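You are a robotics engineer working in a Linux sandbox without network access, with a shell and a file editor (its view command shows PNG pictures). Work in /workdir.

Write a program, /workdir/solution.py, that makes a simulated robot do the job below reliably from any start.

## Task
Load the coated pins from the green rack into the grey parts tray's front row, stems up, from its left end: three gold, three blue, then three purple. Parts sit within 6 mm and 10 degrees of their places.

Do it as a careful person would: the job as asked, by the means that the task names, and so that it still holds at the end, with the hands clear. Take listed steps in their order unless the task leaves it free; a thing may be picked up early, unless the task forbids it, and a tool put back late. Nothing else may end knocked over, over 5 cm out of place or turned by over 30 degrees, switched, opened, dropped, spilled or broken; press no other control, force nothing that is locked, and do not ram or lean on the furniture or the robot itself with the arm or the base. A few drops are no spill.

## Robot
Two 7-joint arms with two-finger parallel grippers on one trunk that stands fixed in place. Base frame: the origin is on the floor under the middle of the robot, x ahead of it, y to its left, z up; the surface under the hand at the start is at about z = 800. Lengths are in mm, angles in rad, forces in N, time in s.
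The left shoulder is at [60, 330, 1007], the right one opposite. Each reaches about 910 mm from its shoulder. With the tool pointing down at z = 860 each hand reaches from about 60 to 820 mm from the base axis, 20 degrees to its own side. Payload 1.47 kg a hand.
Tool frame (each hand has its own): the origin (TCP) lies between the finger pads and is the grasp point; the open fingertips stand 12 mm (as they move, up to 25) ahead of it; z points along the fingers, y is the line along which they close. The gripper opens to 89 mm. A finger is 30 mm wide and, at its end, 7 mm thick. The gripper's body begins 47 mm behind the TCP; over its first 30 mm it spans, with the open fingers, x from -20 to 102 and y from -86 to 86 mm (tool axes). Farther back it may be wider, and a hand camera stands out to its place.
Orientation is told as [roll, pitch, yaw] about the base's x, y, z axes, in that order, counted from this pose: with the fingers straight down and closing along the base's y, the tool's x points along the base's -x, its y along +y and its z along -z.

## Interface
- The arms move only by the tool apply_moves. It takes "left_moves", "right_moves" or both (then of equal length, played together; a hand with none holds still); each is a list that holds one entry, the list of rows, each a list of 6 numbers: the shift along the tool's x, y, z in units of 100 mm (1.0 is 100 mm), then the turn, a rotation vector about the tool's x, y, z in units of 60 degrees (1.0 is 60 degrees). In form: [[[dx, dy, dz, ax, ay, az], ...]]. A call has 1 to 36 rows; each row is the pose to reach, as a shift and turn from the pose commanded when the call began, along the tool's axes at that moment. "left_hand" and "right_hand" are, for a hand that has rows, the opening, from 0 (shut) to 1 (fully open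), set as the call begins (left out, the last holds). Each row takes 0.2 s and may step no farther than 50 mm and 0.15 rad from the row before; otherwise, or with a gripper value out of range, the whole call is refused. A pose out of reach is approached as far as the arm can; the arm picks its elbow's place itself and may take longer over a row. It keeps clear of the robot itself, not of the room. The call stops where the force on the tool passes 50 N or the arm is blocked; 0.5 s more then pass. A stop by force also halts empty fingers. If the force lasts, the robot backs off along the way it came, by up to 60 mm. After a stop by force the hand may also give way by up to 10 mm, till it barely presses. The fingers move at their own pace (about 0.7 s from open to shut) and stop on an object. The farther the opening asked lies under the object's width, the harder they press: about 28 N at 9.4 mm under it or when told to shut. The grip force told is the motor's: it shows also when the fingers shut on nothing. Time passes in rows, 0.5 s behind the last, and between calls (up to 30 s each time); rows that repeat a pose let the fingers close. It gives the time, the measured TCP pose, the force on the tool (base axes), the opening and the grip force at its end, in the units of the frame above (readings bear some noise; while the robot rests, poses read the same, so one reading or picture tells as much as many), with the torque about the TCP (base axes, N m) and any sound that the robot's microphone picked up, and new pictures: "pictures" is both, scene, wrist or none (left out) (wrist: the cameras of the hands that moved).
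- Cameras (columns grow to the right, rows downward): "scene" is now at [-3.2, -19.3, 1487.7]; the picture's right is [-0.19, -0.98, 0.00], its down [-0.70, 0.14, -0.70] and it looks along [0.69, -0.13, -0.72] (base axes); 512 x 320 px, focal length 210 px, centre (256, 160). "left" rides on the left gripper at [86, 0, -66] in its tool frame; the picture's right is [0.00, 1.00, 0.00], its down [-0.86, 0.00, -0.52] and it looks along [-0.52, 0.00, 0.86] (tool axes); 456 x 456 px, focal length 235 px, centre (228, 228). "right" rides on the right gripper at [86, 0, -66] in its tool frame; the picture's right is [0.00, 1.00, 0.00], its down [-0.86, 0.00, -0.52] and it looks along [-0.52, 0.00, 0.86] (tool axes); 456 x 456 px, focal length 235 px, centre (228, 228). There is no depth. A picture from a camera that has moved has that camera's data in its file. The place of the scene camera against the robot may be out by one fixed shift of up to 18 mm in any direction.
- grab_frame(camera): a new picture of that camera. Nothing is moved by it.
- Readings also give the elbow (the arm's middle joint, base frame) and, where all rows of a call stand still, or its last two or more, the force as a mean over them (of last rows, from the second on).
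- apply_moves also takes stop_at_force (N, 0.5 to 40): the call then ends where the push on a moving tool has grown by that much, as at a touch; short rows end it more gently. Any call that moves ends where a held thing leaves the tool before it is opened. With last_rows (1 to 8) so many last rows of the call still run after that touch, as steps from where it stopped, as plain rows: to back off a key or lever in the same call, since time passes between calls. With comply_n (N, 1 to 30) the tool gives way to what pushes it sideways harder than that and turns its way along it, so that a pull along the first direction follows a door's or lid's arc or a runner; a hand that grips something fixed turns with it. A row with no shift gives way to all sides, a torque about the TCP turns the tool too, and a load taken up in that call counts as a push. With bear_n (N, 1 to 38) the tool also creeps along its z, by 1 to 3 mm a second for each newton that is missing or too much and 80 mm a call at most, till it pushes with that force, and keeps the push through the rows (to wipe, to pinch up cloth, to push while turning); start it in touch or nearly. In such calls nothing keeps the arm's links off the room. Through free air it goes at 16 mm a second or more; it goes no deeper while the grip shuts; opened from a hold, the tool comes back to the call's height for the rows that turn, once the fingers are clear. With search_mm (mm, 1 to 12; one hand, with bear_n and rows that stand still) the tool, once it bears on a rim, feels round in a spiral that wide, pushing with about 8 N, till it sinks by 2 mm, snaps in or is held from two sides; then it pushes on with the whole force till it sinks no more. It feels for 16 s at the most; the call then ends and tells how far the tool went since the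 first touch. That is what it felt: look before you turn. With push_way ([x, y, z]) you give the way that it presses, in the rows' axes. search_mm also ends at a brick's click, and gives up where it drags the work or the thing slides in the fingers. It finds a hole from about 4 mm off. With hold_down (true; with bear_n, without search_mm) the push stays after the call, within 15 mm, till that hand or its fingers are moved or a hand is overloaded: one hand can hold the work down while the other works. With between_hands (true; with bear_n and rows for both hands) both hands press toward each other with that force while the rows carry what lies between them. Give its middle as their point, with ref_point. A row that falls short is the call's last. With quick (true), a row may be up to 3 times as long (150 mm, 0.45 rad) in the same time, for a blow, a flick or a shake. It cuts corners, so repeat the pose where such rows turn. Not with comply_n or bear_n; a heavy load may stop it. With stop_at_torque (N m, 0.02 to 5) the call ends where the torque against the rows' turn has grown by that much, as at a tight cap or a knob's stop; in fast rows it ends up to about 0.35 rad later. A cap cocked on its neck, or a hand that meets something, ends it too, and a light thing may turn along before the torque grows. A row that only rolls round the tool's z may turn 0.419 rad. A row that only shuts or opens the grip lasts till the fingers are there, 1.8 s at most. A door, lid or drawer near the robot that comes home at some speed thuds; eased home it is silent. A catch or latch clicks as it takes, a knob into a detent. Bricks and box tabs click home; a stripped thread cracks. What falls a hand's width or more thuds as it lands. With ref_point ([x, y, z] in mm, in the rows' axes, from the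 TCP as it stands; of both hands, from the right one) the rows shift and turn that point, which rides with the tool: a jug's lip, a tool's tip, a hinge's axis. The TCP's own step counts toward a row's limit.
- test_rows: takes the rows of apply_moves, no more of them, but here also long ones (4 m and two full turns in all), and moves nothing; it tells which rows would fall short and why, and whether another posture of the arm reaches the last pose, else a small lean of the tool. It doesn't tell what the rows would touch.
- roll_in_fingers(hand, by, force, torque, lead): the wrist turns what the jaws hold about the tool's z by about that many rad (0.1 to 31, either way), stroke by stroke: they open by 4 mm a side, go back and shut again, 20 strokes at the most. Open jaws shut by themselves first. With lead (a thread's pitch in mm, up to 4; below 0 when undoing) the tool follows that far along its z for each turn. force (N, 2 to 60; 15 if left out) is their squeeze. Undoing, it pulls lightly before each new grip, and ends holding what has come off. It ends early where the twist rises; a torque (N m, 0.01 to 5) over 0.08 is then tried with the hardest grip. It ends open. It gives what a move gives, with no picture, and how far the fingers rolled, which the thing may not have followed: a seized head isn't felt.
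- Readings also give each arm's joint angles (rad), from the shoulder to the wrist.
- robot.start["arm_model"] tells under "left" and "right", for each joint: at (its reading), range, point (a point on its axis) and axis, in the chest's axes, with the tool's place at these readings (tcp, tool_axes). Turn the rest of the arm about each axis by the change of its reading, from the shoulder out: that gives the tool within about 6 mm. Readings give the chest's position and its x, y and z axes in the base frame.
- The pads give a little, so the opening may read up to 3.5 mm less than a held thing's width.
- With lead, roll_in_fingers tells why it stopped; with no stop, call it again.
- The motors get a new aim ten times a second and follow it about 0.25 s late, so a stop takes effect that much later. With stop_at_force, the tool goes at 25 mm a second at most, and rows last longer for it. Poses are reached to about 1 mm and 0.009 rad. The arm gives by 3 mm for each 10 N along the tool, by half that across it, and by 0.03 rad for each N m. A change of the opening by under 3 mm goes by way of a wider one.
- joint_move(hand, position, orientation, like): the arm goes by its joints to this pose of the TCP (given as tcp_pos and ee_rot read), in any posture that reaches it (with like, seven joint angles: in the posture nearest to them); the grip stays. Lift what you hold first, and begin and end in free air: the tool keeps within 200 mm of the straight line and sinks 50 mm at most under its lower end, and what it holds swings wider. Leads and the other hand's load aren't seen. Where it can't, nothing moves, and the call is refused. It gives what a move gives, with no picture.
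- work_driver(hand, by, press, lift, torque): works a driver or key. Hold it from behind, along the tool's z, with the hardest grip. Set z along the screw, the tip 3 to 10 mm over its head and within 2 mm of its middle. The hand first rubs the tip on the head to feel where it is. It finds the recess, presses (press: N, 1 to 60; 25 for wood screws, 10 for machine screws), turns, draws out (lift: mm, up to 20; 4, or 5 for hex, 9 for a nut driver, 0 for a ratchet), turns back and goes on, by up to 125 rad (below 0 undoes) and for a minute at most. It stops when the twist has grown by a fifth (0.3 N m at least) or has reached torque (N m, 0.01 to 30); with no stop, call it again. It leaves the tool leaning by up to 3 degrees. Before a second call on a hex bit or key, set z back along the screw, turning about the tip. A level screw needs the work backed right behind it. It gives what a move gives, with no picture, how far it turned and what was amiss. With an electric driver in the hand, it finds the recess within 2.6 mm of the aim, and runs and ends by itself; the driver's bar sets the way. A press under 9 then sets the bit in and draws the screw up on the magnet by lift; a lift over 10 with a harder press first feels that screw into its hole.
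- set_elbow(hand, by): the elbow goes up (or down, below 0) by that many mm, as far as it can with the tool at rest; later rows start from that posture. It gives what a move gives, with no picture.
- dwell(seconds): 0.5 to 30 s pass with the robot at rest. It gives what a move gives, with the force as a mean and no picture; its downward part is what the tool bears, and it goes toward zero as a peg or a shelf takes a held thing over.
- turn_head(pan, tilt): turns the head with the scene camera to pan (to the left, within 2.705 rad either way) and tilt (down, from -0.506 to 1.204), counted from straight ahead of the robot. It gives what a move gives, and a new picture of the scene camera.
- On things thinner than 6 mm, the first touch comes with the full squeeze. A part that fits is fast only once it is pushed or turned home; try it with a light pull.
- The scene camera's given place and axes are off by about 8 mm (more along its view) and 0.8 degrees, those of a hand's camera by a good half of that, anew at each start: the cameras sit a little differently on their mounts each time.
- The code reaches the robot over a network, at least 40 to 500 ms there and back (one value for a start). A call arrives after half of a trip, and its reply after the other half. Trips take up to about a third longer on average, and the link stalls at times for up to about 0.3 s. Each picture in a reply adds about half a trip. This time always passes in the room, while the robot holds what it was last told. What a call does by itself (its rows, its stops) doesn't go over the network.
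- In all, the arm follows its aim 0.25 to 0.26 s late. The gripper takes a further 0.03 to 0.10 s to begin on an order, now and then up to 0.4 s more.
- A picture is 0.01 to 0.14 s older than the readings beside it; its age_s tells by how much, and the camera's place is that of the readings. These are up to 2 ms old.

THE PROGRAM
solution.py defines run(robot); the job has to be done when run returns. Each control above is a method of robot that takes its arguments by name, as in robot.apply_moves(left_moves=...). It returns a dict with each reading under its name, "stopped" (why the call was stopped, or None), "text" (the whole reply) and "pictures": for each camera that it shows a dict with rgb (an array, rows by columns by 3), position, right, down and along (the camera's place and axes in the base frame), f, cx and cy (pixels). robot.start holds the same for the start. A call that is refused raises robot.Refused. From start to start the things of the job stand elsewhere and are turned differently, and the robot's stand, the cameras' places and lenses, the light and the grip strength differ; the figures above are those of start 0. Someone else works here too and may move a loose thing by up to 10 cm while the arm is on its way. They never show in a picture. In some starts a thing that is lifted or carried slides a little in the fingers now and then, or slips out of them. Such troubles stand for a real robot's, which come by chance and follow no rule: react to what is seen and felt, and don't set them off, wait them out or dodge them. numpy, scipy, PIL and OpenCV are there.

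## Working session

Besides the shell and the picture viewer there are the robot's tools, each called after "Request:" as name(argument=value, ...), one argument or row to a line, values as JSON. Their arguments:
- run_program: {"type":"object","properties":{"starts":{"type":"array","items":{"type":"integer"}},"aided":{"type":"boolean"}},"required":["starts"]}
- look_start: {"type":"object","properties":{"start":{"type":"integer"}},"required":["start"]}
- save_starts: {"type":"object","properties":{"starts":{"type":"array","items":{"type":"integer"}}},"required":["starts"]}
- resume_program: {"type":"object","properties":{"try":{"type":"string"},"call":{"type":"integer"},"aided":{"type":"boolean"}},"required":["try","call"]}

Start 0 reads:
time_s: 0.0
left_tcp_pos: [371.8, 122.2, 1123.4]
left_ee_rot: [0.0, 0.0, 0.0]
left_wrist_force: [-0.2, 0.5, 0.5]
left_moment: [0.03, 0.0, -0.01]
left_opening: 88.6
left_gripper_force: 0.1
left_joint angles: [0.918, -0.346, -0.26, 1.925, -0.087, 1.55, -2.468]
left_elbow: [40.6, 379.0, 1297.5]
right_tcp_pos: [435.5, -265.8, 1130.4]
right_ee_rot: [0.0, 0.0, -0.002]
right_wrist_force: [0.2, -1.3, -0.4]
right_moment: [0.03, 0.03, -0.01]
right_opening: 88.6
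right_gripper_force: 0.1
right_joint angles: [1.576, -0.698, -0.908, 1.845, -0.539, 1.745, -2.443]
right_elbow: [99.5, -492.0, 1252.3]
chest position: [-0.1, -0.1, 1006.8]
chest axes: [[1.0, -0.0002, 0.0], [0.0002, 1.0, 0.0], [0.0, 0.0, 1.0]]
head pan, tilt: [-0.192, 0.798]
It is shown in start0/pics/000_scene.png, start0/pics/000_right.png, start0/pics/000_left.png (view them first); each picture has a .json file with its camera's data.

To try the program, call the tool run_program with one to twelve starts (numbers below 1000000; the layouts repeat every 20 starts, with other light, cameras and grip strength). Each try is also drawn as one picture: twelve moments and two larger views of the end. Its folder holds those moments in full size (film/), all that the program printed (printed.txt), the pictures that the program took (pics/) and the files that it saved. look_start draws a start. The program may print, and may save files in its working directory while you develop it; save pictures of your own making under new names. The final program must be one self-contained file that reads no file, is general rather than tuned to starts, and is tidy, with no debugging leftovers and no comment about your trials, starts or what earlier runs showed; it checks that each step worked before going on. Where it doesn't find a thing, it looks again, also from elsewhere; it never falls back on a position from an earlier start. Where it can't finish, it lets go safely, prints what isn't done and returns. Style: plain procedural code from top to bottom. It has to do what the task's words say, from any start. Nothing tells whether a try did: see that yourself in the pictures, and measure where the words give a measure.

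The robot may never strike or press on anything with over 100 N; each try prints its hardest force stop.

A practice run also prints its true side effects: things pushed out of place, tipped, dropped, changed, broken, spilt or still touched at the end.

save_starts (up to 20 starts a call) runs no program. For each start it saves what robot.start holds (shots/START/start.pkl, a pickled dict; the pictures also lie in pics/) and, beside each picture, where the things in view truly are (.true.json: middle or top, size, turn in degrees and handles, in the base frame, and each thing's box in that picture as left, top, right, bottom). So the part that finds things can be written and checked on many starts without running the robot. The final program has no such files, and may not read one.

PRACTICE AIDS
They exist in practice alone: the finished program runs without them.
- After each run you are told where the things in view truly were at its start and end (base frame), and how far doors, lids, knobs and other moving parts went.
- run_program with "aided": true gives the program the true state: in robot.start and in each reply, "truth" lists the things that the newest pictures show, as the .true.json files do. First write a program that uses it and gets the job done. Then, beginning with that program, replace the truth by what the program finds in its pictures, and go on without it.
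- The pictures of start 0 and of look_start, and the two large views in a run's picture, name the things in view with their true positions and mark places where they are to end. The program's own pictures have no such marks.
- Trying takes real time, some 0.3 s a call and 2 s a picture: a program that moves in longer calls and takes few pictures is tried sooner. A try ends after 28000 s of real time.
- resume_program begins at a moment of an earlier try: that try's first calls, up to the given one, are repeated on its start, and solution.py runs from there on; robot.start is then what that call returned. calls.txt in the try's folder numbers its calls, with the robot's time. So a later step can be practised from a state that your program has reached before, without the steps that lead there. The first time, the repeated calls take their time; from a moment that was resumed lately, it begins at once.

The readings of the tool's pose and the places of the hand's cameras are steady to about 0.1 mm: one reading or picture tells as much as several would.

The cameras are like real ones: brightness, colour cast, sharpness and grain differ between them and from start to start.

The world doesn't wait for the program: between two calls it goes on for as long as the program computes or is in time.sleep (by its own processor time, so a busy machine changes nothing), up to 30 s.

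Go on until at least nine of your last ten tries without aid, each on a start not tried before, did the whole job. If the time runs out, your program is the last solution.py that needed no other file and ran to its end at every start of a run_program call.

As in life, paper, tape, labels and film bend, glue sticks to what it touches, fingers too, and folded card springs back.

```bash
cd /workdir; ls -laR . | head -50; cat start0/pics/*.json; nproc; python3 -V; python3 -c "import cv2, scipy, numpy; print(cv2.__version__, scipy.__version__, numpy.__version__)"
```

```text
.:
total 16
drwxr-xr-x  4 agent agent 4096 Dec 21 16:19 .
drwxr-xr-x 22 root  root  4096 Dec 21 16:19 ..
drwxr-xr-x  2 agent agent 4096 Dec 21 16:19 pics
drwxr-xr-x  3 agent agent 4096 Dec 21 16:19 start0

./pics:
total 8
drwxr-xr-x 2 agent agent 4096 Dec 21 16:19 .
drwxr-xr-x 4 agent agent 4096 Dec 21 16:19 ..

./start0:
total 12
drwxr-xr-x 3 agent agent 4096 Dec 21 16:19 .
drwxr-xr-x 4 agent agent 4096 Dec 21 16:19 ..
drwxr-xr-x 2 agent agent 4096 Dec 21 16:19 pics

./start0/pics:
total 788
drwxr-xr-x 2 agent agent   4096 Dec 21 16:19 .
drwxr-xr-x 3 agent agent   4096 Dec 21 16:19 ..
-rw-r--r-- 1 agent agent    195 Jan  1  1970 000_left.json
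-rw-r--r-- 1 agent agent 271433 Jan  1  1970 000_left.png
-rw-r--r-- 1 agent agent    195 Jan  1  1970 000_right.json
-rw-r--r-- 1 agent agent 263118 Jan  1  1970 000_right.png
-rw-r--r-- 1 agent agent    196 Jan  1  1970 000_scene.json
-rw-r--r-- 1 agent agent 245240 Jan  1  1970 000_scene.png
{"position": [285.7, 122.0, 1189.6], "right": [0.0005, 1.0, -0.0007], "down": [0.8564, -0.0001, 0.5163], "along": [0.5163, -0.0008, -0.8564], "f": 234.9, "cx": 228.0, "cy": 228.0, "age_s": 0.044}{"position": [348.8, -266.3, 1197.6], "right": [0.0013, 1.0, -0.0007], "down": [0.8567, -0.0007, 0.5159], "along": [0.5159, -0.0012, -0.8567], "f": 234.9, "cx": 228.0, "cy": 228.0, "age_s": 0.03}{"position": [-3.2, -19.3, 1487.7], "right": [-0.1917, -0.9815, 0.0], "down": [-0.7022, 0.1371, -0.6987], "along": [0.6857, -0.1339, -0.7155], "f": 210.2, "cx": 256.0, "cy": 160.0, "age_s": 0.021}2
Python 3.13.15
4.12.0 1.16.1 2.3.5
```

View /workdir/start0/pics/000_scene.png

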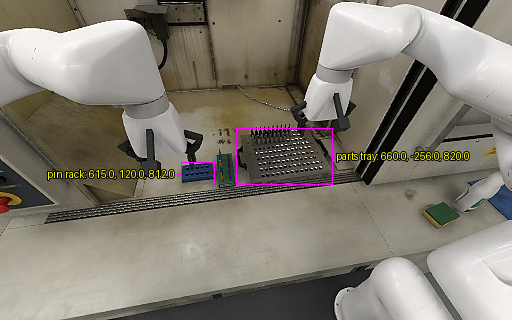

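View /workdir/start0/pics/000_right.png

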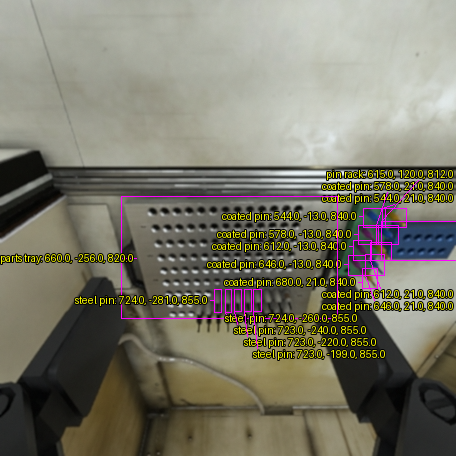

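View /workdir/start0/pics/000_left.png

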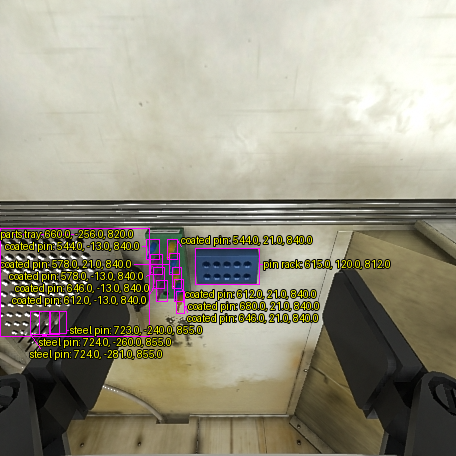

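Request:
save_starts(
  starts=[0,1,2,3,4,5,6,7,8,9,10,11,12,13,14,15,16,17,18,19],
)

```text
shots/0: start.pkl, pics/000_scene.true.json, pics/000_right.true.json, pics/000_left.true.json
shots/1: start.pkl, pics/000_scene.true.json, pics/000_right.true.json, pics/000_left.true.json
shots/2: start.pkl, pics/000_scene.true.json, pics/000_right.true.json, pics/000_left.true.json
shots/3: start.pkl, pics/000_scene.true.json, pics/000_right.true.json, pics/000_left.true.json
shots/4: start.pkl, pics/000_scene.true.json, pics/000_right.true.json, pics/000_left.true.json
shots/5: start.pkl, pics/000_scene.true.json, pics/000_right.true.json, pics/000_left.true.json
shots/6: start.pkl, pics/000_scene.true.json, pics/000_right.true.json, pics/000_left.true.json
shots/7: start.pkl, pics/000_scene.true.json, pics/000_right.true.json, pics/000_left.true.json
shots/8: start.pkl, pics/000_scene.true.json, pics/000_right.true.json, pics/000_left.true.json
shots/9: start.pkl, pics/000_scene.true.json, pics/000_right.true.json, pics/000_left.true.json
shots/10: start.pkl, pics/000_scene.true.json, pics/000_right.true.json, pics/000_left.true.json
shots/11: start.pkl, pics/000_scene.true.json, pics/000_right.true.json, pics/000_left.true.json
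shots/12: start.pkl, pics/000_scene.true.json, pics/000_right.true.json, pics/000_left.true.json
shots/13: start.pkl, pics/000_scene.true.json, pics/000_right.true.json, pics/000_left.true.json
shots/14: start.pkl, pics/000_scene.true.json, pics/000_right.true.json, pics/000_left.true.json
shots/15: start.pkl, pics/000_scene.true.json, pics/000_right.true.json, pics/000_left.true.json
shots/16: start.pkl, pics/000_scene.true.json, pics/000_right.true.json, pics/000_left.true.json
shots/17: start.pkl, pics/000_scene.true.json, pics/000_right.true.json, pics/000_left.true.json
shots/18: start.pkl, pics/000_scene.true.json, pics/000_right.true.json, pics/000_left.true.json
shots/19: start.pkl, pics/000_scene.true.json, pics/000_right.true.json, pics/000_left.true.json
```

Request:
look_start(
  start=1,
)

```text
time_s: 0.0
left_tcp_pos: [383.0, 259.3, 1154.1]
left_ee_rot: [0.0, 0.0, 0.0]
left_wrist_force: [0.9, 0.4, 0.2]
left_moment: [0.03, 0.03, -0.03]
left_opening: 89.0
left_gripper_force: 0.1
left_joint angles: [1.34, -0.682, -0.679, 1.906, -0.417, 1.78, -2.454]
left_elbow: [57.9, 484.0, 1260.0]
right_tcp_pos: [376.7, -106.2, 1087.7]
right_ee_rot: [0.0, 0.0, 0.0]
right_wrist_force: [1.0, -0.4, 0.7]
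right_moment: [-0.04, 0.0, 0.03]
right_opening: 88.9
right_gripper_force: 0.0
right_joint angles: [0.932, -0.318, -0.262, 2.004, -0.082, 1.445, -2.45]
right_elbow: [43.7, -373.0, 1301.3]
chest position: [-0.1, 0.1, 1007.0]
chest axes: [[1.0, -0.0002, 0.0], [0.0002, 1.0, 0.0], [0.0, 0.0, 1.0]]
head pan, tilt: [0.0, 0.803]
pictures: runs/002_start1/pics/000_scene.png, runs/002_start1/pics/000_right.png, runs/002_start1/pics/000_left.png
```

```bash
cd /workdir; ls shots/0/pics runs/002_start1/*; for f in shots/0/pics/*.true.json; do echo $f; cat $f; echo; done; python3 -c "
import pickle
s=pickle.load(open('shots/0/start.pkl','rb'))
for k,v in s.items():
    if k=='pictures': print({c:{kk:(vv if kk!='rgb' else vv.shape) for kk,vv in p.items()} for c,p in v.items()})
    else: print(k,repr(v))
"
```

```text
runs/002_start1/pics:
000_left.json
000_left.png
000_right.json
000_right.png
000_scene.json
000_scene.png

shots/0/pics:
000_left.json
000_left.png
000_left.true.json
000_right.json
000_right.png
000_right.true.json
000_scene.json
000_scene.png
000_scene.true.json
shots/0/pics/000_left.true.json
{"time_s": 0.0, "things": [{"name": "coated pin", "centre": [612.0, 21.0, 840.0], "size": [12.0, 12.0, 65.0], "yaw": -90.0, "tilt": 0, "foot_top_z": [808.0, 873.0], "box": [172, 267, 181, 288]}, {"name": "coated pin", "centre": [544.0, 21.0, 840.0], "size": [12.0, 12.0, 65.0], "yaw": -90.0, "tilt": 0, "foot_top_z": [808.0, 873.0], "box": [167, 239, 177, 259]}, {"name": "coated pin", "centre": [680.0, 21.0, 840.0], "size": [12.0, 12.0, 65.0], "yaw": -90.0, "tilt": 0, "foot_top_z": [808.0, 873.0], "box": [176, 291, 184, 313]}, {"name": "coated pin", "centre": [578.0, 21.0, 840.0], "size": [12.0, 12.0, 65.0], "yaw": -90.0, "tilt": 0, "foot_top_z": [808.0, 873.0], "box": [169, 253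, 179, 274]}, {"name": "coated pin", "centre": [646.0, 21.0, 840.0], "size": [12.0, 12.0, 65.0], "yaw": -90.0, "tilt": 0, "foot_top_z": [808.0, 873.0], "box": [174, 279, 183, 301]}, {"name": "coated pin", "centre": [544.0, -13.0, 840.0], "size": [12.0, 12.0, 65.0], "yaw": -90.0, "tilt": 0, "foot_top_z": [808.0, 873.0], "box": [146, 239, 159, 259]}, {"name": "coated pin", "centre": [578.0, -13.0, 840.0], "size": [12.0, 12.0, 65.0], "yaw": -90.0, "tilt": 0, "foot_top_z": [808.0, 873.0], "box": [150, 254, 162, 274]}, {"name": "coated pin", "centre": [646.0, -13.0, 840.0], "size": [12.0, 12.0, 65.0], "yaw": -90.0, "tilt": 0, "foot_top_z": [808.0, 873.0], "box": [156, 280, 167, 301]}, {"name": "coated pin", "centre": [612.0, -13.0, 840.0], "size": [12.0, 12.0, 65.0], "yaw": -90.0, "tilt": 0, "foot_top_z": [808.0, 873.0], "box": [153, 267, 164, 288]}, {"name": "parts tray", "centre": [660.0, -256.0, 820.0], "size": [422.0, 283.0, 40.0], "yaw": -89.0, "tilt": 0, "foot_top_z": [800.0, 840.0], "handles": [[657.0, -58.0, 828.0], [663.0, -454.0, 828.0]], "box": [0, 228, 149, 336]}, {"name": "pin rack", "centre": [615.0, 120.0, 812.0], "size": [125.0, 75.0, 25.0], "yaw": -90.0, "tilt": 0, "foot_top_z": [800.0, 825.0], "box": [195, 248, 259, 284]}, {"name": "steel pin", "centre": [724.0, -260.0, 855.0], "size": [12.0, 12.0, 65.0], "yaw": -171.0, "tilt": 0, "foot_top_z": [823.0, 888.0], "box": [39, 311, 59, 334]}, {"name": "steel pin", "centre": [724.0, -281.0, 855.0], "size": [12.0, 12.0, 65.0], "yaw": -134.0, "tilt": 0, "foot_top_z": [823.0, 888.0], "box": [30, 311, 50, 334]}, {"name": "steel pin", "centre": [723.0, -240.0, 855.0], "size": [12.0, 12.0, 65.0], "yaw": 152.0, "tilt": 0, "foot_top_z": [823.0, 888.0], "box": [49, 311, 66, 333]}, {"name": "steel pin", "centre": [723.0, -220.0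, 855.0], "size": [12.0, 12.0, 65.0], "yaw": 115.0, "tilt": 0, "foot_top_z": [823.0, 888.0]}, {"name": "steel pin", "centre": [723.0, -199.0, 855.0], "size": [12.0, 12.0, 65.0], "yaw": 78.0, "tilt": 0, "foot_top_z": [823.0, 888.0]}]}
shots/0/pics/000_right.true.json
{"time_s": 0.0, "things": [{"name": "coated pin", "centre": [612.0, 21.0, 840.0], "size": [12.0, 12.0, 65.0], "yaw": -90.0, "tilt": 0, "foot_top_z": [808.0, 873.0], "box": [370, 242, 391, 260]}, {"name": "coated pin", "centre": [544.0, 21.0, 840.0], "size": [12.0, 12.0, 65.0], "yaw": -90.0, "tilt": 0, "foot_top_z": [808.0, 873.0], "box": [382, 208, 406, 227]}, {"name": "coated pin", "centre": [680.0, 21.0, 840.0], "size": [12.0, 12.0, 65.0], "yaw": -90.0, "tilt": 0, "foot_top_z": [808.0, 873.0], "box": [362, 268, 377, 288]}, {"name": "coated pin", "centre": [578.0, 21.0, 840.0], "size": [12.0, 12.0, 65.0], "yaw": -90.0, "tilt": 0, "foot_top_z": [808.0, 873.0], "box": [376, 225, 398, 244]}, {"name": "coated pin", "centre": [646.0, 21.0, 840.0], "size": [12.0, 12.0, 65.0], "yaw": -90.0, "tilt": 0, "foot_top_z": [808.0, 873.0], "box": [365, 254, 384, 275]}, {"name": "coated pin", "centre": [544.0, -13.0, 840.0], "size": [12.0, 12.0, 65.0], "yaw": -90.0, "tilt": 0, "foot_top_z": [808.0, 873.0], "box": [363, 208, 385, 227]}, {"name": "coated pin", "centre": [578.0, -13.0, 840.0], "size": [12.0, 12.0, 65.0], "yaw": -90.0, "tilt": 0, "foot_top_z": [808.0, 873.0], "box": [358, 225, 378, 244]}, {"name": "coated pin", "centre": [646.0, -13.0, 840.0], "size": [12.0, 12.0, 65.0], "yaw": -90.0, "tilt": 0, "foot_top_z": [808.0, 873.0], "box": [348, 255, 365, 275]}, {"name": "coated pin", "centre": [612.0, -13.0, 840.0], "size": [12.0, 12.0, 65.0], "yaw": -90.0, "tilt": 0, "foot_top_z": [808.0, 873.0], "box": [353, 240, 371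, 260]}, {"name": "parts tray", "centre": [660.0, -256.0, 820.0], "size": [422.0, 283.0, 40.0], "yaw": -89.0, "tilt": 0, "foot_top_z": [800.0, 840.0], "handles": [[657.0, -58.0, 828.0], [663.0, -454.0, 828.0]], "box": [121, 196, 337, 318]}, {"name": "pin rack", "centre": [615.0, 120.0, 812.0], "size": [125.0, 75.0, 25.0], "yaw": -90.0, "tilt": 0, "foot_top_z": [800.0, 825.0], "box": [381, 221, 456, 260]}, {"name": "steel pin", "centre": [724.0, -260.0, 855.0], "size": [12.0, 12.0, 65.0], "yaw": -171.0, "tilt": 0, "foot_top_z": [823.0, 888.0], "box": [225, 289, 231, 312]}, {"name": "steel pin", "centre": [724.0, -281.0, 855.0], "size": [12.0, 12.0, 65.0], "yaw": -134.0, "tilt": 0, "foot_top_z": [823.0, 888.0], "box": [214, 289, 221, 312]}, {"name": "steel pin", "centre": [723.0, -240.0, 855.0], "size": [12.0, 12.0, 65.0], "yaw": 152.0, "tilt": 0, "foot_top_z": [823.0, 888.0], "box": [234, 289, 241, 311]}, {"name": "steel pin", "centre": [723.0, -220.0, 855.0], "size": [12.0, 12.0, 65.0], "yaw": 115.0, "tilt": 0, "foot_top_z": [823.0, 888.0], "box": [244, 289, 251, 311]}, {"name": "steel pin", "centre": [723.0, -199.0, 855.0], "size": [12.0, 12.0, 65.0], "yaw": 78.0, "tilt": 0, "foot_top_z": [823.0, 888.0], "box": [253, 289, 261, 311]}]}
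shots/0/pics/000_scene.true.json
{"time_s": 0.0, "things": [{"name": "coated pin", "centre": [612.0, 21.0, 840.0], "size": [12.0, 12.0, 65.0], "yaw": -90.0, "tilt": 0, "foot_top_z": [808.0, 873.0]}, {"name": "coated pin", "centre": [544.0, 21.0, 840.0], "size": [12.0, 12.0, 65.0], "yaw": -90.0, "tilt": 0, "foot_top_z": [808.0, 873.0]}, {"name": "coated pin", "centre": [680.0, 21.0, 840.0], "size": [12.0, 12.0, 65.0], "yaw": -90.0, "tilt": 0, "foot_top_z": [808.0, 873.0]}, {"name": "coated pin", "centre": [578.0, 21.0, 840.0], "size": [12.0, 12.0, 65.0], "yaw": -90.0, "tilt": 0, "foot_top_z": [808.0, 873.0]}, {"name": "coated pin", "centre": [646.0, 21.0, 840.0], "size": [12.0, 12.0, 65.0], "yaw": -90.0, "tilt": 0, "foot_top_z": [808.0, 873.0]}, {"name": "coated pin", "centre": [544.0, -13.0, 840.0], "size": [12.0, 12.0, 65.0], "yaw": -90.0, "tilt": 0, "foot_top_z": [808.0, 873.0]}, {"name": "coated pin", "centre": [578.0, -13.0, 840.0], "size": [12.0, 12.0, 65.0], "yaw": -90.0, "tilt": 0, "foot_top_z": [808.0, 873.0]}, {"name": "coated pin", "centre": [646.0, -13.0, 840.0], "size": [12.0, 12.0, 65.0], "yaw": -90.0, "tilt": 0, "foot_top_z": [808.0, 873.0]}, {"name": "coated pin", "centre": [612.0, -13.0, 840.0], "size": [12.0, 12.0, 65.0], "yaw": -90.0, "tilt": 0, "foot_top_z": [808.0, 873.0]}, {"name": "parts tray", "centre": [660.0, -256.0, 820.0], "size": [422.0, 283.0, 40.0], "yaw": -89.0, "tilt": 0, "foot_top_z": [800.0, 840.0], "handles": [[657.0, -58.0, 828.0], [663.0, -454.0, 828.0]], "box": [236, 128, 332, 184]}, {"name": "pin rack", "centre": [615.0, 120.0, 812.0], "size": [125.0, 75.0, 25.0], "yaw": -90.0, "tilt": 0, "foot_top_z": [800.0, 825.0], "box": [181, 162, 214, 183]}, {"name": "steel pin", "centre": [724.0, -260.0, 855.0], "size": [12.0, 12.0, 65.0], "yaw":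 -171.0, "tilt": 0, "foot_top_z": [823.0, 888.0]}, {"name": "steel pin", "centre": [724.0, -281.0, 855.0], "size": [12.0, 12.0, 65.0], "yaw": -134.0, "tilt": 0, "foot_top_z": [823.0, 888.0]}, {"name": "steel pin", "centre": [723.0, -240.0, 855.0], "size": [12.0, 12.0, 65.0], "yaw": 152.0, "tilt": 0, "foot_top_z": [823.0, 888.0]}, {"name": "steel pin", "centre": [723.0, -220.0, 855.0], "size": [12.0, 12.0, 65.0], "yaw": 115.0, "tilt": 0, "foot_top_z": [823.0, 888.0]}, {"name": "steel pin", "centre": [723.0, -199.0, 855.0], "size": [12.0, 12.0, 65.0], "yaw": 78.0, "tilt": 0, "foot_top_z": [823.0, 888.0]}]}
stopped None
text 'time_s: 0.0\nleft_tcp_pos: [371.8, 122.2, 1123.4]\nleft_ee_rot: [0.0, 0.0, 0.0]\nleft_wrist_force: [-0.2, 0.5, 0.5]\nleft_moment: [0.03, 0.0, -0.01]\nleft_opening: 88.6\nleft_gripper_force: 0.1\nleft_joint angles: [0.918, -0.346, -0.26, 1.925, -0.087, 1.55, -2.468]\nleft_elbow: [40.6, 379.0, 1297.5]\nright_tcp_pos: [435.5, -265.8, 1130.4]\nright_ee_rot: [0.0, 0.0, -0.002]\nright_wrist_force: [0.2, -1.3, -0.4]\nright_moment: [0.03, 0.03, -0.01]\nright_opening: 88.6\nright_gripper_force: 0.1\nright_joint angles: [1.576, -0.698, -0.908, 1.845, -0.539, 1.745, -2.443]\nright_elbow: [99.5, -492.0, 1252.3]\nchest position: [-0.1, -0.1, 1006.8]\nchest axes: [[1.0, -0.0002, 0.0], [0.0002, 1.0, 0.0], [0.0, 0.0, 1.0]]\nhead pan, tilt: [-0.192, 0.798]'
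time_s 0.0
left_tcp_pos [371.8, 122.2, 1123.4]
left_ee_rot [0.0, 0.0, 0.0]
left_wrist_force [-0.2, 0.5, 0.5]
left_moment [0.03, 0.0, -0.01]
left_opening 88.6
left_gripper_force 0.1
left_joint angles [0.918, -0.346, -0.26, 1.925, -0.087, 1.55, -2.468]
left_elbow [40.6, 379.0, 1297.5]
right_tcp_pos [435.5, -265.8, 1130.4]
right_ee_rot [0.0, 0.0, -0.002]
right_wrist_force [0.2, -1.3, -0.4]
right_moment [0.03, 0.03, -0.01]
right_opening 88.6
right_gripper_force 0.1
right_joint angles [1.576, -0.698, -0.908, 1.845, -0.539, 1.745, -2.443]
right_elbow [99.5, -492.0, 1252.3]
chest position [-0.1, -0.1, 1006.8]
chest axes [[1.0, -0.0002, 0.0], [0.0002, 1.0, 0.0], [0.0, 0.0, 1.0]]
head pan, tilt [-0.192, 0.798]
{'scene': {'position': array([  -3.2,  -19.3, 1487.7]), 'right': array([-0.1917, -0.9815,  0.    ]), 'down': array([-0.7022,  0.1371, -0.6987]), 'along': array([ 0.6857, -0.1339, -0.7155]), 'f': 210.2, 'cx': 256.0, 'cy': 160.0, 'age_s': 0.021, 'rgb': (320, 512, 3)}, 'right': {'position': array([ 348.8, -266.3, 1197.6]), 'right': array([ 1.3e-03,  1.0e+00, -7.0e-04]), 'down': array([ 8.567e-01, -7.000e-04,  5.159e-01]), 'along': array([ 0.5159, -0.0012, -0.8567]), 'f': 234.9, 'cx': 228.0, 'cy': 228.0, 'age_s': 0.03, 'rgb': (456, 456, 3)}, 'left': {'position': array([ 285.7,  122. , 1189.6]), 'right': array([ 5.e-04,  1.e+00, -7.e-04]), 'down': array([ 8.564e-01, -1.000e-04,  5.163e-01]), 'along': array([ 5.163e-01, -8.000e-04, -8.564e-01]), 'f': 234.9, 'cx': 228.0, 'cy': 228.0, 'age_s': 0.044, 'rgb': (456, 456, 3)}}
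arm_model {'left': {'at': [0.91717, -0.3447, -0.25988, 1.9251, -0.08744, 1.55055, -2.46807], 'range': [[-3.05433, 3.05433], [-2.02458, 2.05949], [-3.05433, 3.05433], [-0.05236, 3.15905], [-3.05433, 3.05433], [-1.65806, 3.10669], [-3.05433, 3.05433]], 'point': [[60.0, 330.0, 0.0], [60.0, 330.0, 0.0], [-0.2, 408.6, 275.8], [39.5, 378.9, 292.9], [312.6, 169.5, 363.2], [312.6, 169.5, 363.2], [372.0, 122.1, 266.2]], 'axis': [[0.0, 0.0, -1.0], [0.7939, 0.608, 0.0], [0.2055, -0.2683, -0.9412], [0.6202, 0.7796, -0.0868], [-0.7813, 0.6238, 0.0202], [0.624, 0.7815, 0.0004], [-0.0002, -0.0003, 1.0]], 'slides': [False, False, False, False, False, False, False], 'tcp': [372.0, 122.2, 116.4], 'tool_axes': [[-1.0, 0.0002, -0.0002], [0.0002, 1.0, 0.0003], [0.0002, 0.0003, -1.0]]}, 'right': {'at': [1.57603, -0.69813, -0.90722, 1.84569, -0.53983, 1.74498, -2.44346], 'range': [[-3.05433, 3.05433], [-2.02458, 2.05949], [-3.05433, 3.05433], [-0.05236, 3.15905], [-3.05433, 3.05433], [-1.65806, 3.10669], [-3.05433, 3.05433]], 'point': [[60.0, -330.0, 0.0], [60.0, -330.0, 0.0], [61.0, -518.3, 224.5], [102.2, -493.3, 245.2], [377.6, -314.6, 370.0], [377.6, -314.6, 370.0], [435.8, -265.8, 273.0]], 'axis': [[0.0, 0.0, 1.0], [-1.0, -0.0052, 0.0], [0.0033, -0.6427, 0.7661], [-0.619, 0.6003, 0.5064], [0.755, 0.6325, 0.1731], [-0.6422, 0.7665, 0.0002], [-0.0003, 0.0, -1.0]], 'slides': [False, False, False, False, False, False, False], 'tcp': [435.7, -265.8, 123.2], 'tool_axes': [[-1.0, 0.0008, 0.0003], [0.0008, 1.0, 0.0], [-0.0003, 0.0, -1.0]]}}
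```

View /workdir/runs/002_start1/pics/000_scene.png

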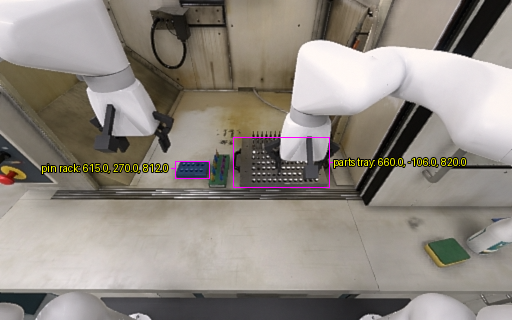

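```bash
cd /workdir; cat > tab.py <<'E'
import json,pickle,numpy as np
from PIL import Image
ims=[]
for s in range(20):
    st=pickle.load(open(f'shots/{s}/start.pkl','rb'))
    th={}
    for c in ['scene','left','right']:
        for t in json.load(open(f'shots/{s}/pics/000_{c}.true.json'))['things']:
            th[(t['name'],tuple(t['centre']))]=t
    print('==',s,st['left_tcp_pos'],st['right_tcp_pos'],st['left_ee_rot'],st['right_ee_rot'],st['head pan, tilt'],[ (round(p['f'],1)) for p in st['pictures'].values()])
    for n in sorted(set(k[0] for k in th)):
        print('  ',n,[(t['centre'],t['yaw']) if 'pin'!=n[-3:] else tuple(int(v) for v in t['centre']) for k,t in sorted(th.items()) if k[0]==n], set(tuple(t['size']) for k,t in th.items() if k[0]==n), set(t['tilt'] for k,t in th.items() if k[0]==n))
    ims.append(st['pictures']['scene']['rgb'])
Image.fromarray(np.vstack([np.hstack(ims[i*4:i*4+4]) for i in range(5)])).save('m_scene.png')
E
python3 tab.py
```

```text
== 0 [371.8, 122.2, 1123.4] [435.5, -265.8, 1130.4] [0.0, 0.0, 0.0] [0.0, 0.0, -0.002] [-0.192, 0.798] [210.2, 234.9, 234.9]
   coated pin [(544, -13, 840), (544, 21, 840), (578, -13, 840), (578, 21, 840), (612, -13, 840), (612, 21, 840), (646, -13, 840), (646, 21, 840), (680, 21, 840)] {(12.0, 12.0, 65.0)} {0}
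   parts tray [([660.0, -256.0, 820.0], -89.0)] {(422.0, 283.0, 40.0)} {0}
   pin rack [([615.0, 120.0, 812.0], -90.0)] {(125.0, 75.0, 25.0)} {0}
   steel pin [(723, -240, 855), (723, -220, 855), (723, -199, 855), (724, -281, 855), (724, -260, 855)] {(12.0, 12.0, 65.0)} {0}
== 1 [383.0, 259.3, 1154.1] [376.7, -106.2, 1087.7] [0.0, 0.0, 0.0] [0.0, 0.0, 0.0] [0.0, 0.803] [207.7, 234.9, 234.9]
   coated pin [(544, 137, 840), (544, 171, 840), (578, 137, 840), (578, 171, 840), (612, 137, 840), (612, 171, 840), (646, 137, 840), (646, 171, 840), (680, 171, 840)] {(12.0, 12.0, 65.0)} {0}
   parts tray [([660.0, -106.0, 820.0], -89.0)] {(422.0, 283.0, 40.0)} {0}
   pin rack [([615.0, 270.0, 812.0], -90.0)] {(125.0, 75.0, 25.0)} {0}
   steel pin [(723, -90, 855), (723, -70, 855), (723, -49, 855), (724, -131, 855), (724, -110, 855)] {(12.0, 12.0, 65.0)} {0}
== 2 [370.3, 126.9, 1098.5] [428.4, -175.2, 1067.2] [0.0, 0.0, 0.0] [0.0, 0.0, 0.0] [-0.15, 0.78] [240.4, 234.9, 234.9]
   coated pin [(594, 37, 840), (594, 71, 840), (628, 37, 840), (628, 71, 840), (662, 37, 840), (662, 71, 840), (696, 37, 840), (696, 71, 840), (730, 71, 840)] {(12.0, 12.0, 65.0)} {0}
   parts tray [([710.0, -206.0, 820.0], -89.0)] {(422.0, 283.0, 40.0)} {0}
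   pin rack [([665.0, 170.0, 812.0], -90.0)] {(125.0, 75.0, 25.0)} {0}
   steel pin [(772, -129, 855), (773, -190, 855), (773, -170, 855), (773, -149, 855), (774, -210, 855)] {(12.0, 12.0, 65.0)} {0}
== 3 [345.9, 183.0, 1161.2] [379.5, -96.8, 1108.3] [0.0, 0.0, 0.0] [0.0, 0.0, 0.0] [0.061, 0.768] [224.4, 234.9, 234.9]
   coated pin [(594, 137, 840), (594, 171, 840), (628, 137, 840), (628, 171, 840), (662, 137, 840), (662, 171, 840), (696, 137, 840), (696, 171, 840), (730, 171, 840)] {(12.0, 12.0, 65.0)} {0}
   parts tray [([710.0, -106.0, 820.0], -89.0)] {(422.0, 283.0, 40.0)} {0}
== 4 [376.4, 107.7, 1105.8] [395.1, -240.9, 1114.2] [0.0, 0.0, 0.0] [0.0, 0.0, 0.0] [-0.117, 0.792] [259.3, 234.9, 234.9]
   coated pin [(544, -13, 840), (544, 21, 840), (578, -13, 840), (578, 21, 840), (612, -13, 840), (612, 21, 840), (646, -13, 840), (646, 21, 840), (680, 21, 840)] {(12.0, 12.0, 65.0)} {0}
   infeed rack [([612.0, 4.0, 812.0], -90.0)] {(68.0, 170.0, 24.0)} {0}
   parts tray [([660.0, -256.0, 820.0], -89.0)] {(422.0, 283.0, 40.0)} {0}
   pin rack [([615.0, 120.0, 812.0], -90.0)] {(125.0, 75.0, 25.0)} {0}
   steel pin [(723, -240, 855), (723, -220, 855), (723, -199, 855), (724, -260, 855)] {(12.0, 12.0, 65.0)} {0}
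== 5 [341.9, 190.7, 1110.4] [388.5, -49.1, 1132.6] [0.0, 0.0, 0.0] [0.0, 0.0, 0.0] [0.089, 0.803] [258.3, 234.9, 234.9]
   coated pin [(544, 137, 840), (544, 171, 840), (578, 137, 840), (578, 171, 840), (612, 137, 840), (612, 171, 840), (646, 137, 840), (646, 171, 840), (680, 171, 840)] {(12.0, 12.0, 65.0)} {0}
   infeed rack [([612.0, 154.0, 812.0], -90.0)] {(68.0, 170.0, 24.0)} {0}
   parts tray [([660.0, -106.0, 820.0], -89.0)] {(422.0, 283.0, 40.0)} {0}
   pin rack [([615.0, 270.0, 812.0], -90.0)] {(125.0, 75.0, 25.0)} {0}
   steel pin [(722, -29, 855), (722, -9, 855), (723, -70, 855), (723, -49, 855)] {(12.0, 12.0, 65.0)} {0}
== 6 [429.7, 171.7, 1065.5] [369.1, -130.9, 1100.0] [0.0, 0.0, 0.0] [0.0, 0.0, 0.0] [-0.082, 0.764] [264.8, 234.9, 234.9]
   coated pin [(594, 37, 840), (594, 71, 840), (628, 37, 840), (628, 71, 840), (662, 37, 840), (662, 71, 840), (696, 37, 840), (696, 71, 840), (730, 71, 840)] {(12.0, 12.0, 65.0)} {0}
   infeed rack [([662.0, 54.0, 812.0], -90.0)] {(68.0, 170.0, 24.0)} {0}
   parts tray [([710.0, -206.0, 820.0], -89.0)] {(422.0, 283.0, 40.0)} {0}
   pin rack [([665.0, 170.0, 812.0], -90.0)] {(125.0, 75.0, 25.0)} {0}
== 7 [401.2, 230.9, 1083.5] [371.4, -124.1, 1117.3] [0.0, 0.0, 0.0] [0.0, 0.0, 0.0] [0.047, 0.576] [208.8, 234.9, 234.9]
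   coated pin [(594, 137, 840), (594, 171, 840), (628, 137, 840), (628, 171, 840), (662, 137, 840), (662, 171, 840), (696, 137, 840), (696, 171, 840), (730, 171, 840)] {(12.0, 12.0, 65.0)} {0}
   infeed rack [([662.0, 154.0, 812.0], -90.0)] {(68.0, 170.0, 24.0)} {0}
   parts tray [([710.0, -106.0, 820.0], -89.0)] {(422.0, 283.0, 40.0)} {0}
   pin rack [([665.0, 270.0, 812.0], -90.0)] {(125.0, 75.0, 25.0)} {0}
== 8 [431.1, 168.8, 1063.9] [352.0, -171.6, 1140.7] [0.0, 0.0, 0.0] [0.0, 0.0, 0.0] [-0.07, 0.817] [237.2, 234.9, 234.9]
   coated pin [(544, -13, 840), (544, 21, 840), (578, -13, 840), (578, 21, 840), (612, -13, 840), (612, 21, 840), (646, -13, 840), (646, 21, 840), (680, 21, 840)] {(12.0, 12.0, 65.0)} {0}
   infeed rack [([612.0, 4.0, 812.0], -90.0)] {(68.0, 170.0, 24.0)} {0}
   parts tray [([660.0, -256.0, 820.0], -89.0)] {(422.0, 283.0, 40.0)} {0}
   pin rack [([615.0, 120.0, 812.0], -90.0)] {(125.0, 75.0, 25.0)} {0}
== 9 [347.0, 181.4, 1107.2] [383.2, -80.8, 1126.8] [0.0, 0.0, 0.0] [0.0, 0.0, 0.0] [-0.023, 0.815] [265.5, 234.9, 234.9]
   coated pin [(544, 137, 840), (544, 171, 840), (578, 137, 840), (578, 171, 840), (612, 137, 840), (612, 171, 840), (646, 137, 840), (646, 171, 840), (680, 171, 840)] {(12.0, 12.0, 65.0)} {0}
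   infeed rack [([612.0, 154.0, 812.0], -90.0)] {(68.0, 170.0, 24.0)} {0}
   parts tray [([660.0, -106.0, 820.0], -89.0)] {(422.0, 283.0, 40.0)} {0}
   pin rack [([615.0, 270.0, 812.0], -90.0)] {(125.0, 75.0, 25.0)} {0}
   steel pin [(723, -90, 855), (723, -69, 855), (723, -49, 855), (724, -110, 855)] {(12.0, 12.0, 65.0)} {0}
== 10 [343.9, 187.2, 1151.3] [360.0, -153.9, 1083.8] [0.0, 0.0, 0.0] [0.0, 0.0, 0.0] [-0.141, 0.782] [208.6, 234.9, 234.9]
   coated pin [(594, 37, 840), (594, 71, 840), (628, 37, 840), (628, 71, 840), (662, 37, 840), (662, 71, 840), (696, 37, 840), (696, 71, 840), (730, 71, 840)] {(12.0, 12.0, 65.0)} {0}
   parts tray [([710.0, -206.0, 820.0], -89.0)] {(422.0, 283.0, 40.0)} {0}
== 11 [367.8, 281.1, 1154.0] [373.9, -116.7, 1109.8] [0.0, 0.0, 0.0] [0.0, 0.0, 0.0] [0.044, 0.77] [213.5, 234.9, 234.9]
   coated pin [(594, 137, 840), (594, 171, 840), (628, 137, 840), (628, 171, 840), (662, 137, 840), (662, 171, 840), (696, 137, 840), (696, 171, 840), (730, 171, 840)] {(12.0, 12.0, 65.0)} {0}
   parts tray [([710.0, -106.0, 820.0], -89.0)] {(422.0, 283.0, 40.0)} {0}
== 12 [414.6, 266.5, 1156.7] [377.0, -105.5, 1068.3] [0.0, 0.0, 0.0] [0.0, 0.0, 0.0] [0.005, 0.799] [213.8, 234.9, 234.9]
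   coated pin [(544, 137, 840), (544, 171, 840), (578, 137, 840), (578, 171, 840), (612, 137, 840), (612, 171, 840), (646, 137, 840), (646, 171, 840), (680, 171, 840)] {(12.0, 12.0, 65.0)} {0}
   infeed rack [([612.0, 154.0, 812.0], -90.0)] {(68.0, 170.0, 24.0)} {0}
   parts tray [([660.0, -106.0, 820.0], -89.0)] {(422.0, 283.0, 40.0)} {0}
   pin rack [([615.0, 270.0, 812.0], -90.0)] {(125.0, 75.0, 25.0)} {0}
   steel pin [(723, -90, 855), (723, -70, 855), (724, -131, 855), (724, -110, 855)] {(12.0, 12.0, 65.0)} {0}
== 13 [358.9, 156.8, 1138.3] [375.8, -110.6, 1085.6] [0.0, 0.0, 0.0] [0.0, 0.0, 0.0] [-0.017, 0.777] [257.8, 234.9, 234.9]
   coated pin [(594, 37, 840), (594, 71, 840), (628, 37, 840), (628, 71, 840), (662, 37, 840), (662, 71, 840), (696, 37, 840), (696, 71, 840), (730, 71, 840)] {(12.0, 12.0, 65.0)} {0}
   infeed rack [([662.0, 54.0, 812.0], -90.0)] {(68.0, 170.0, 24.0)} {0}
   parts tray [([710.0, -206.0, 820.0], -89.0)] {(422.0, 283.0, 40.0)} {0}
   pin rack [([665.0, 170.0, 812.0], -90.0)] {(125.0, 75.0, 25.0)} {0}
== 14 [326.7, 216.2, 1146.4] [386.6, -62.8, 1126.7] [0.0, 0.0, 0.0] [0.0, 0.0, 0.0] [0.042, 0.768] [254.7, 234.9, 234.9]
   coated pin [(594, 137, 840), (594, 171, 840), (628, 137, 840), (628, 171, 840), (662, 137, 840), (662, 171, 840), (696, 137, 840), (696, 171, 840), (730, 171, 840)] {(12.0, 12.0, 65.0)} {0}
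   parts tray [([710.0, -106.0, 820.0], -89.0)] {(422.0, 283.0, 40.0)} {0}
== 15 [369.8, 128.8, 1081.9] [367.7, -134.8, 1112.5] [0.0, 0.0, 0.0] [0.0, 0.0, 0.0] [-0.164, 0.794] [200.4, 234.9, 234.9]
   coated pin [(594, 37, 840), (594, 71, 840), (628, 37, 840), (628, 71, 840), (662, 37, 840), (662, 71, 840), (696, 37, 840), (696, 71, 840), (730, 71, 840)] {(12.0, 12.0, 65.0)} {0}
   infeed rack [([662.0, 54.0, 812.0], -90.0)] {(68.0, 170.0, 24.0)} {0}
   parts tray [([710.0, -206.0, 820.0], -89.0)] {(422.0, 283.0, 40.0)} {0}
   pin rack [([665.0, 170.0, 812.0], -90.0)] {(125.0, 75.0, 25.0)} {0}
== 16 [345.5, 183.9, 1111.4] [373.0, -119.2, 1169.3] [0.0, 0.0, 0.0] [0.0, 0.0, 0.0] [-0.024, 0.771] [236.2, 234.9, 234.9]
   coated pin [(594, 137, 840), (594, 171, 840), (628, 137, 840), (628, 171, 840), (662, 137, 840), (662, 171, 840), (696, 137, 840), (696, 171, 840), (730, 171, 840)] {(12.0, 12.0, 65.0)} {0}
   infeed rack [([662.0, 154.0, 812.0], -90.0)] {(68.0, 170.0, 24.0)} {0}
   pin rack [([665.0, 270.0, 812.0], -90.0)] {(125.0, 75.0, 25.0)} {0}
== 17 [369.6, 129.3, 1126.5] [351.3, -173.1, 1134.0] [0.0, 0.0, 0.0] [0.0, 0.0, 0.0] [-0.131, 0.782] [233.5, 234.9, 234.9]
   coated pin [(594, 37, 840), (594, 71, 840), (628, 37, 840), (628, 71, 840), (662, 37, 840), (662, 71, 840), (696, 37, 840), (696, 71, 840), (730, 71, 840)] {(12.0, 12.0, 65.0)} {0}
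   infeed rack [([662.0, 54.0, 812.0], -90.0)] {(68.0, 170.0, 24.0)} {0}
   pin rack [([665.0, 170.0, 812.0], -90.0)] {(125.0, 75.0, 25.0)} {0}
== 18 [398.8, 234.5, 1101.6] [374.2, -115.7, 1081.9] [0.0, -0.002, 0.0] [0.0, 0.0, 0.0] [0.042, 0.768] [251.2, 234.9, 234.9]
   coated pin [(594, 137, 840), (594, 171, 840), (628, 137, 840), (628, 171, 840), (662, 137, 840), (662, 171, 840), (696, 137, 840), (696, 171, 840), (730, 171, 840)] {(12.0, 12.0, 65.0)} {0}
   infeed rack [([662.0, 154.0, 812.0], -90.0)] {(68.0, 170.0, 24.0)} {0}
   parts tray [([710.0, -106.0, 820.0], -89.0)] {(422.0, 283.0, 40.0)} {0}
   pin rack [([665.0, 270.0, 812.0], -90.0)] {(125.0, 75.0, 25.0)} {0}
== 19 [404.0, 225.9, 1087.1] [372.1, -122.5, 1146.4] [0.0, 0.0, 0.0] [0.0, 0.0, 0.0] [0.068, 0.775] [248.6, 234.9, 234.9]
   coated pin [(594, 137, 840), (594, 171, 840), (628, 137, 840), (628, 171, 840), (662, 137, 840), (662, 171, 840), (696, 137, 840), (696, 171, 840), (730, 171, 840)] {(12.0, 12.0, 65.0)} {0}
   infeed rack [([662.0, 154.0, 812.0], -90.0)] {(68.0, 170.0, 24.0)} {0}
   pin rack [([665.0, 270.0, 812.0], -90.0)] {(125.0, 75.0, 25.0)} {0}
```

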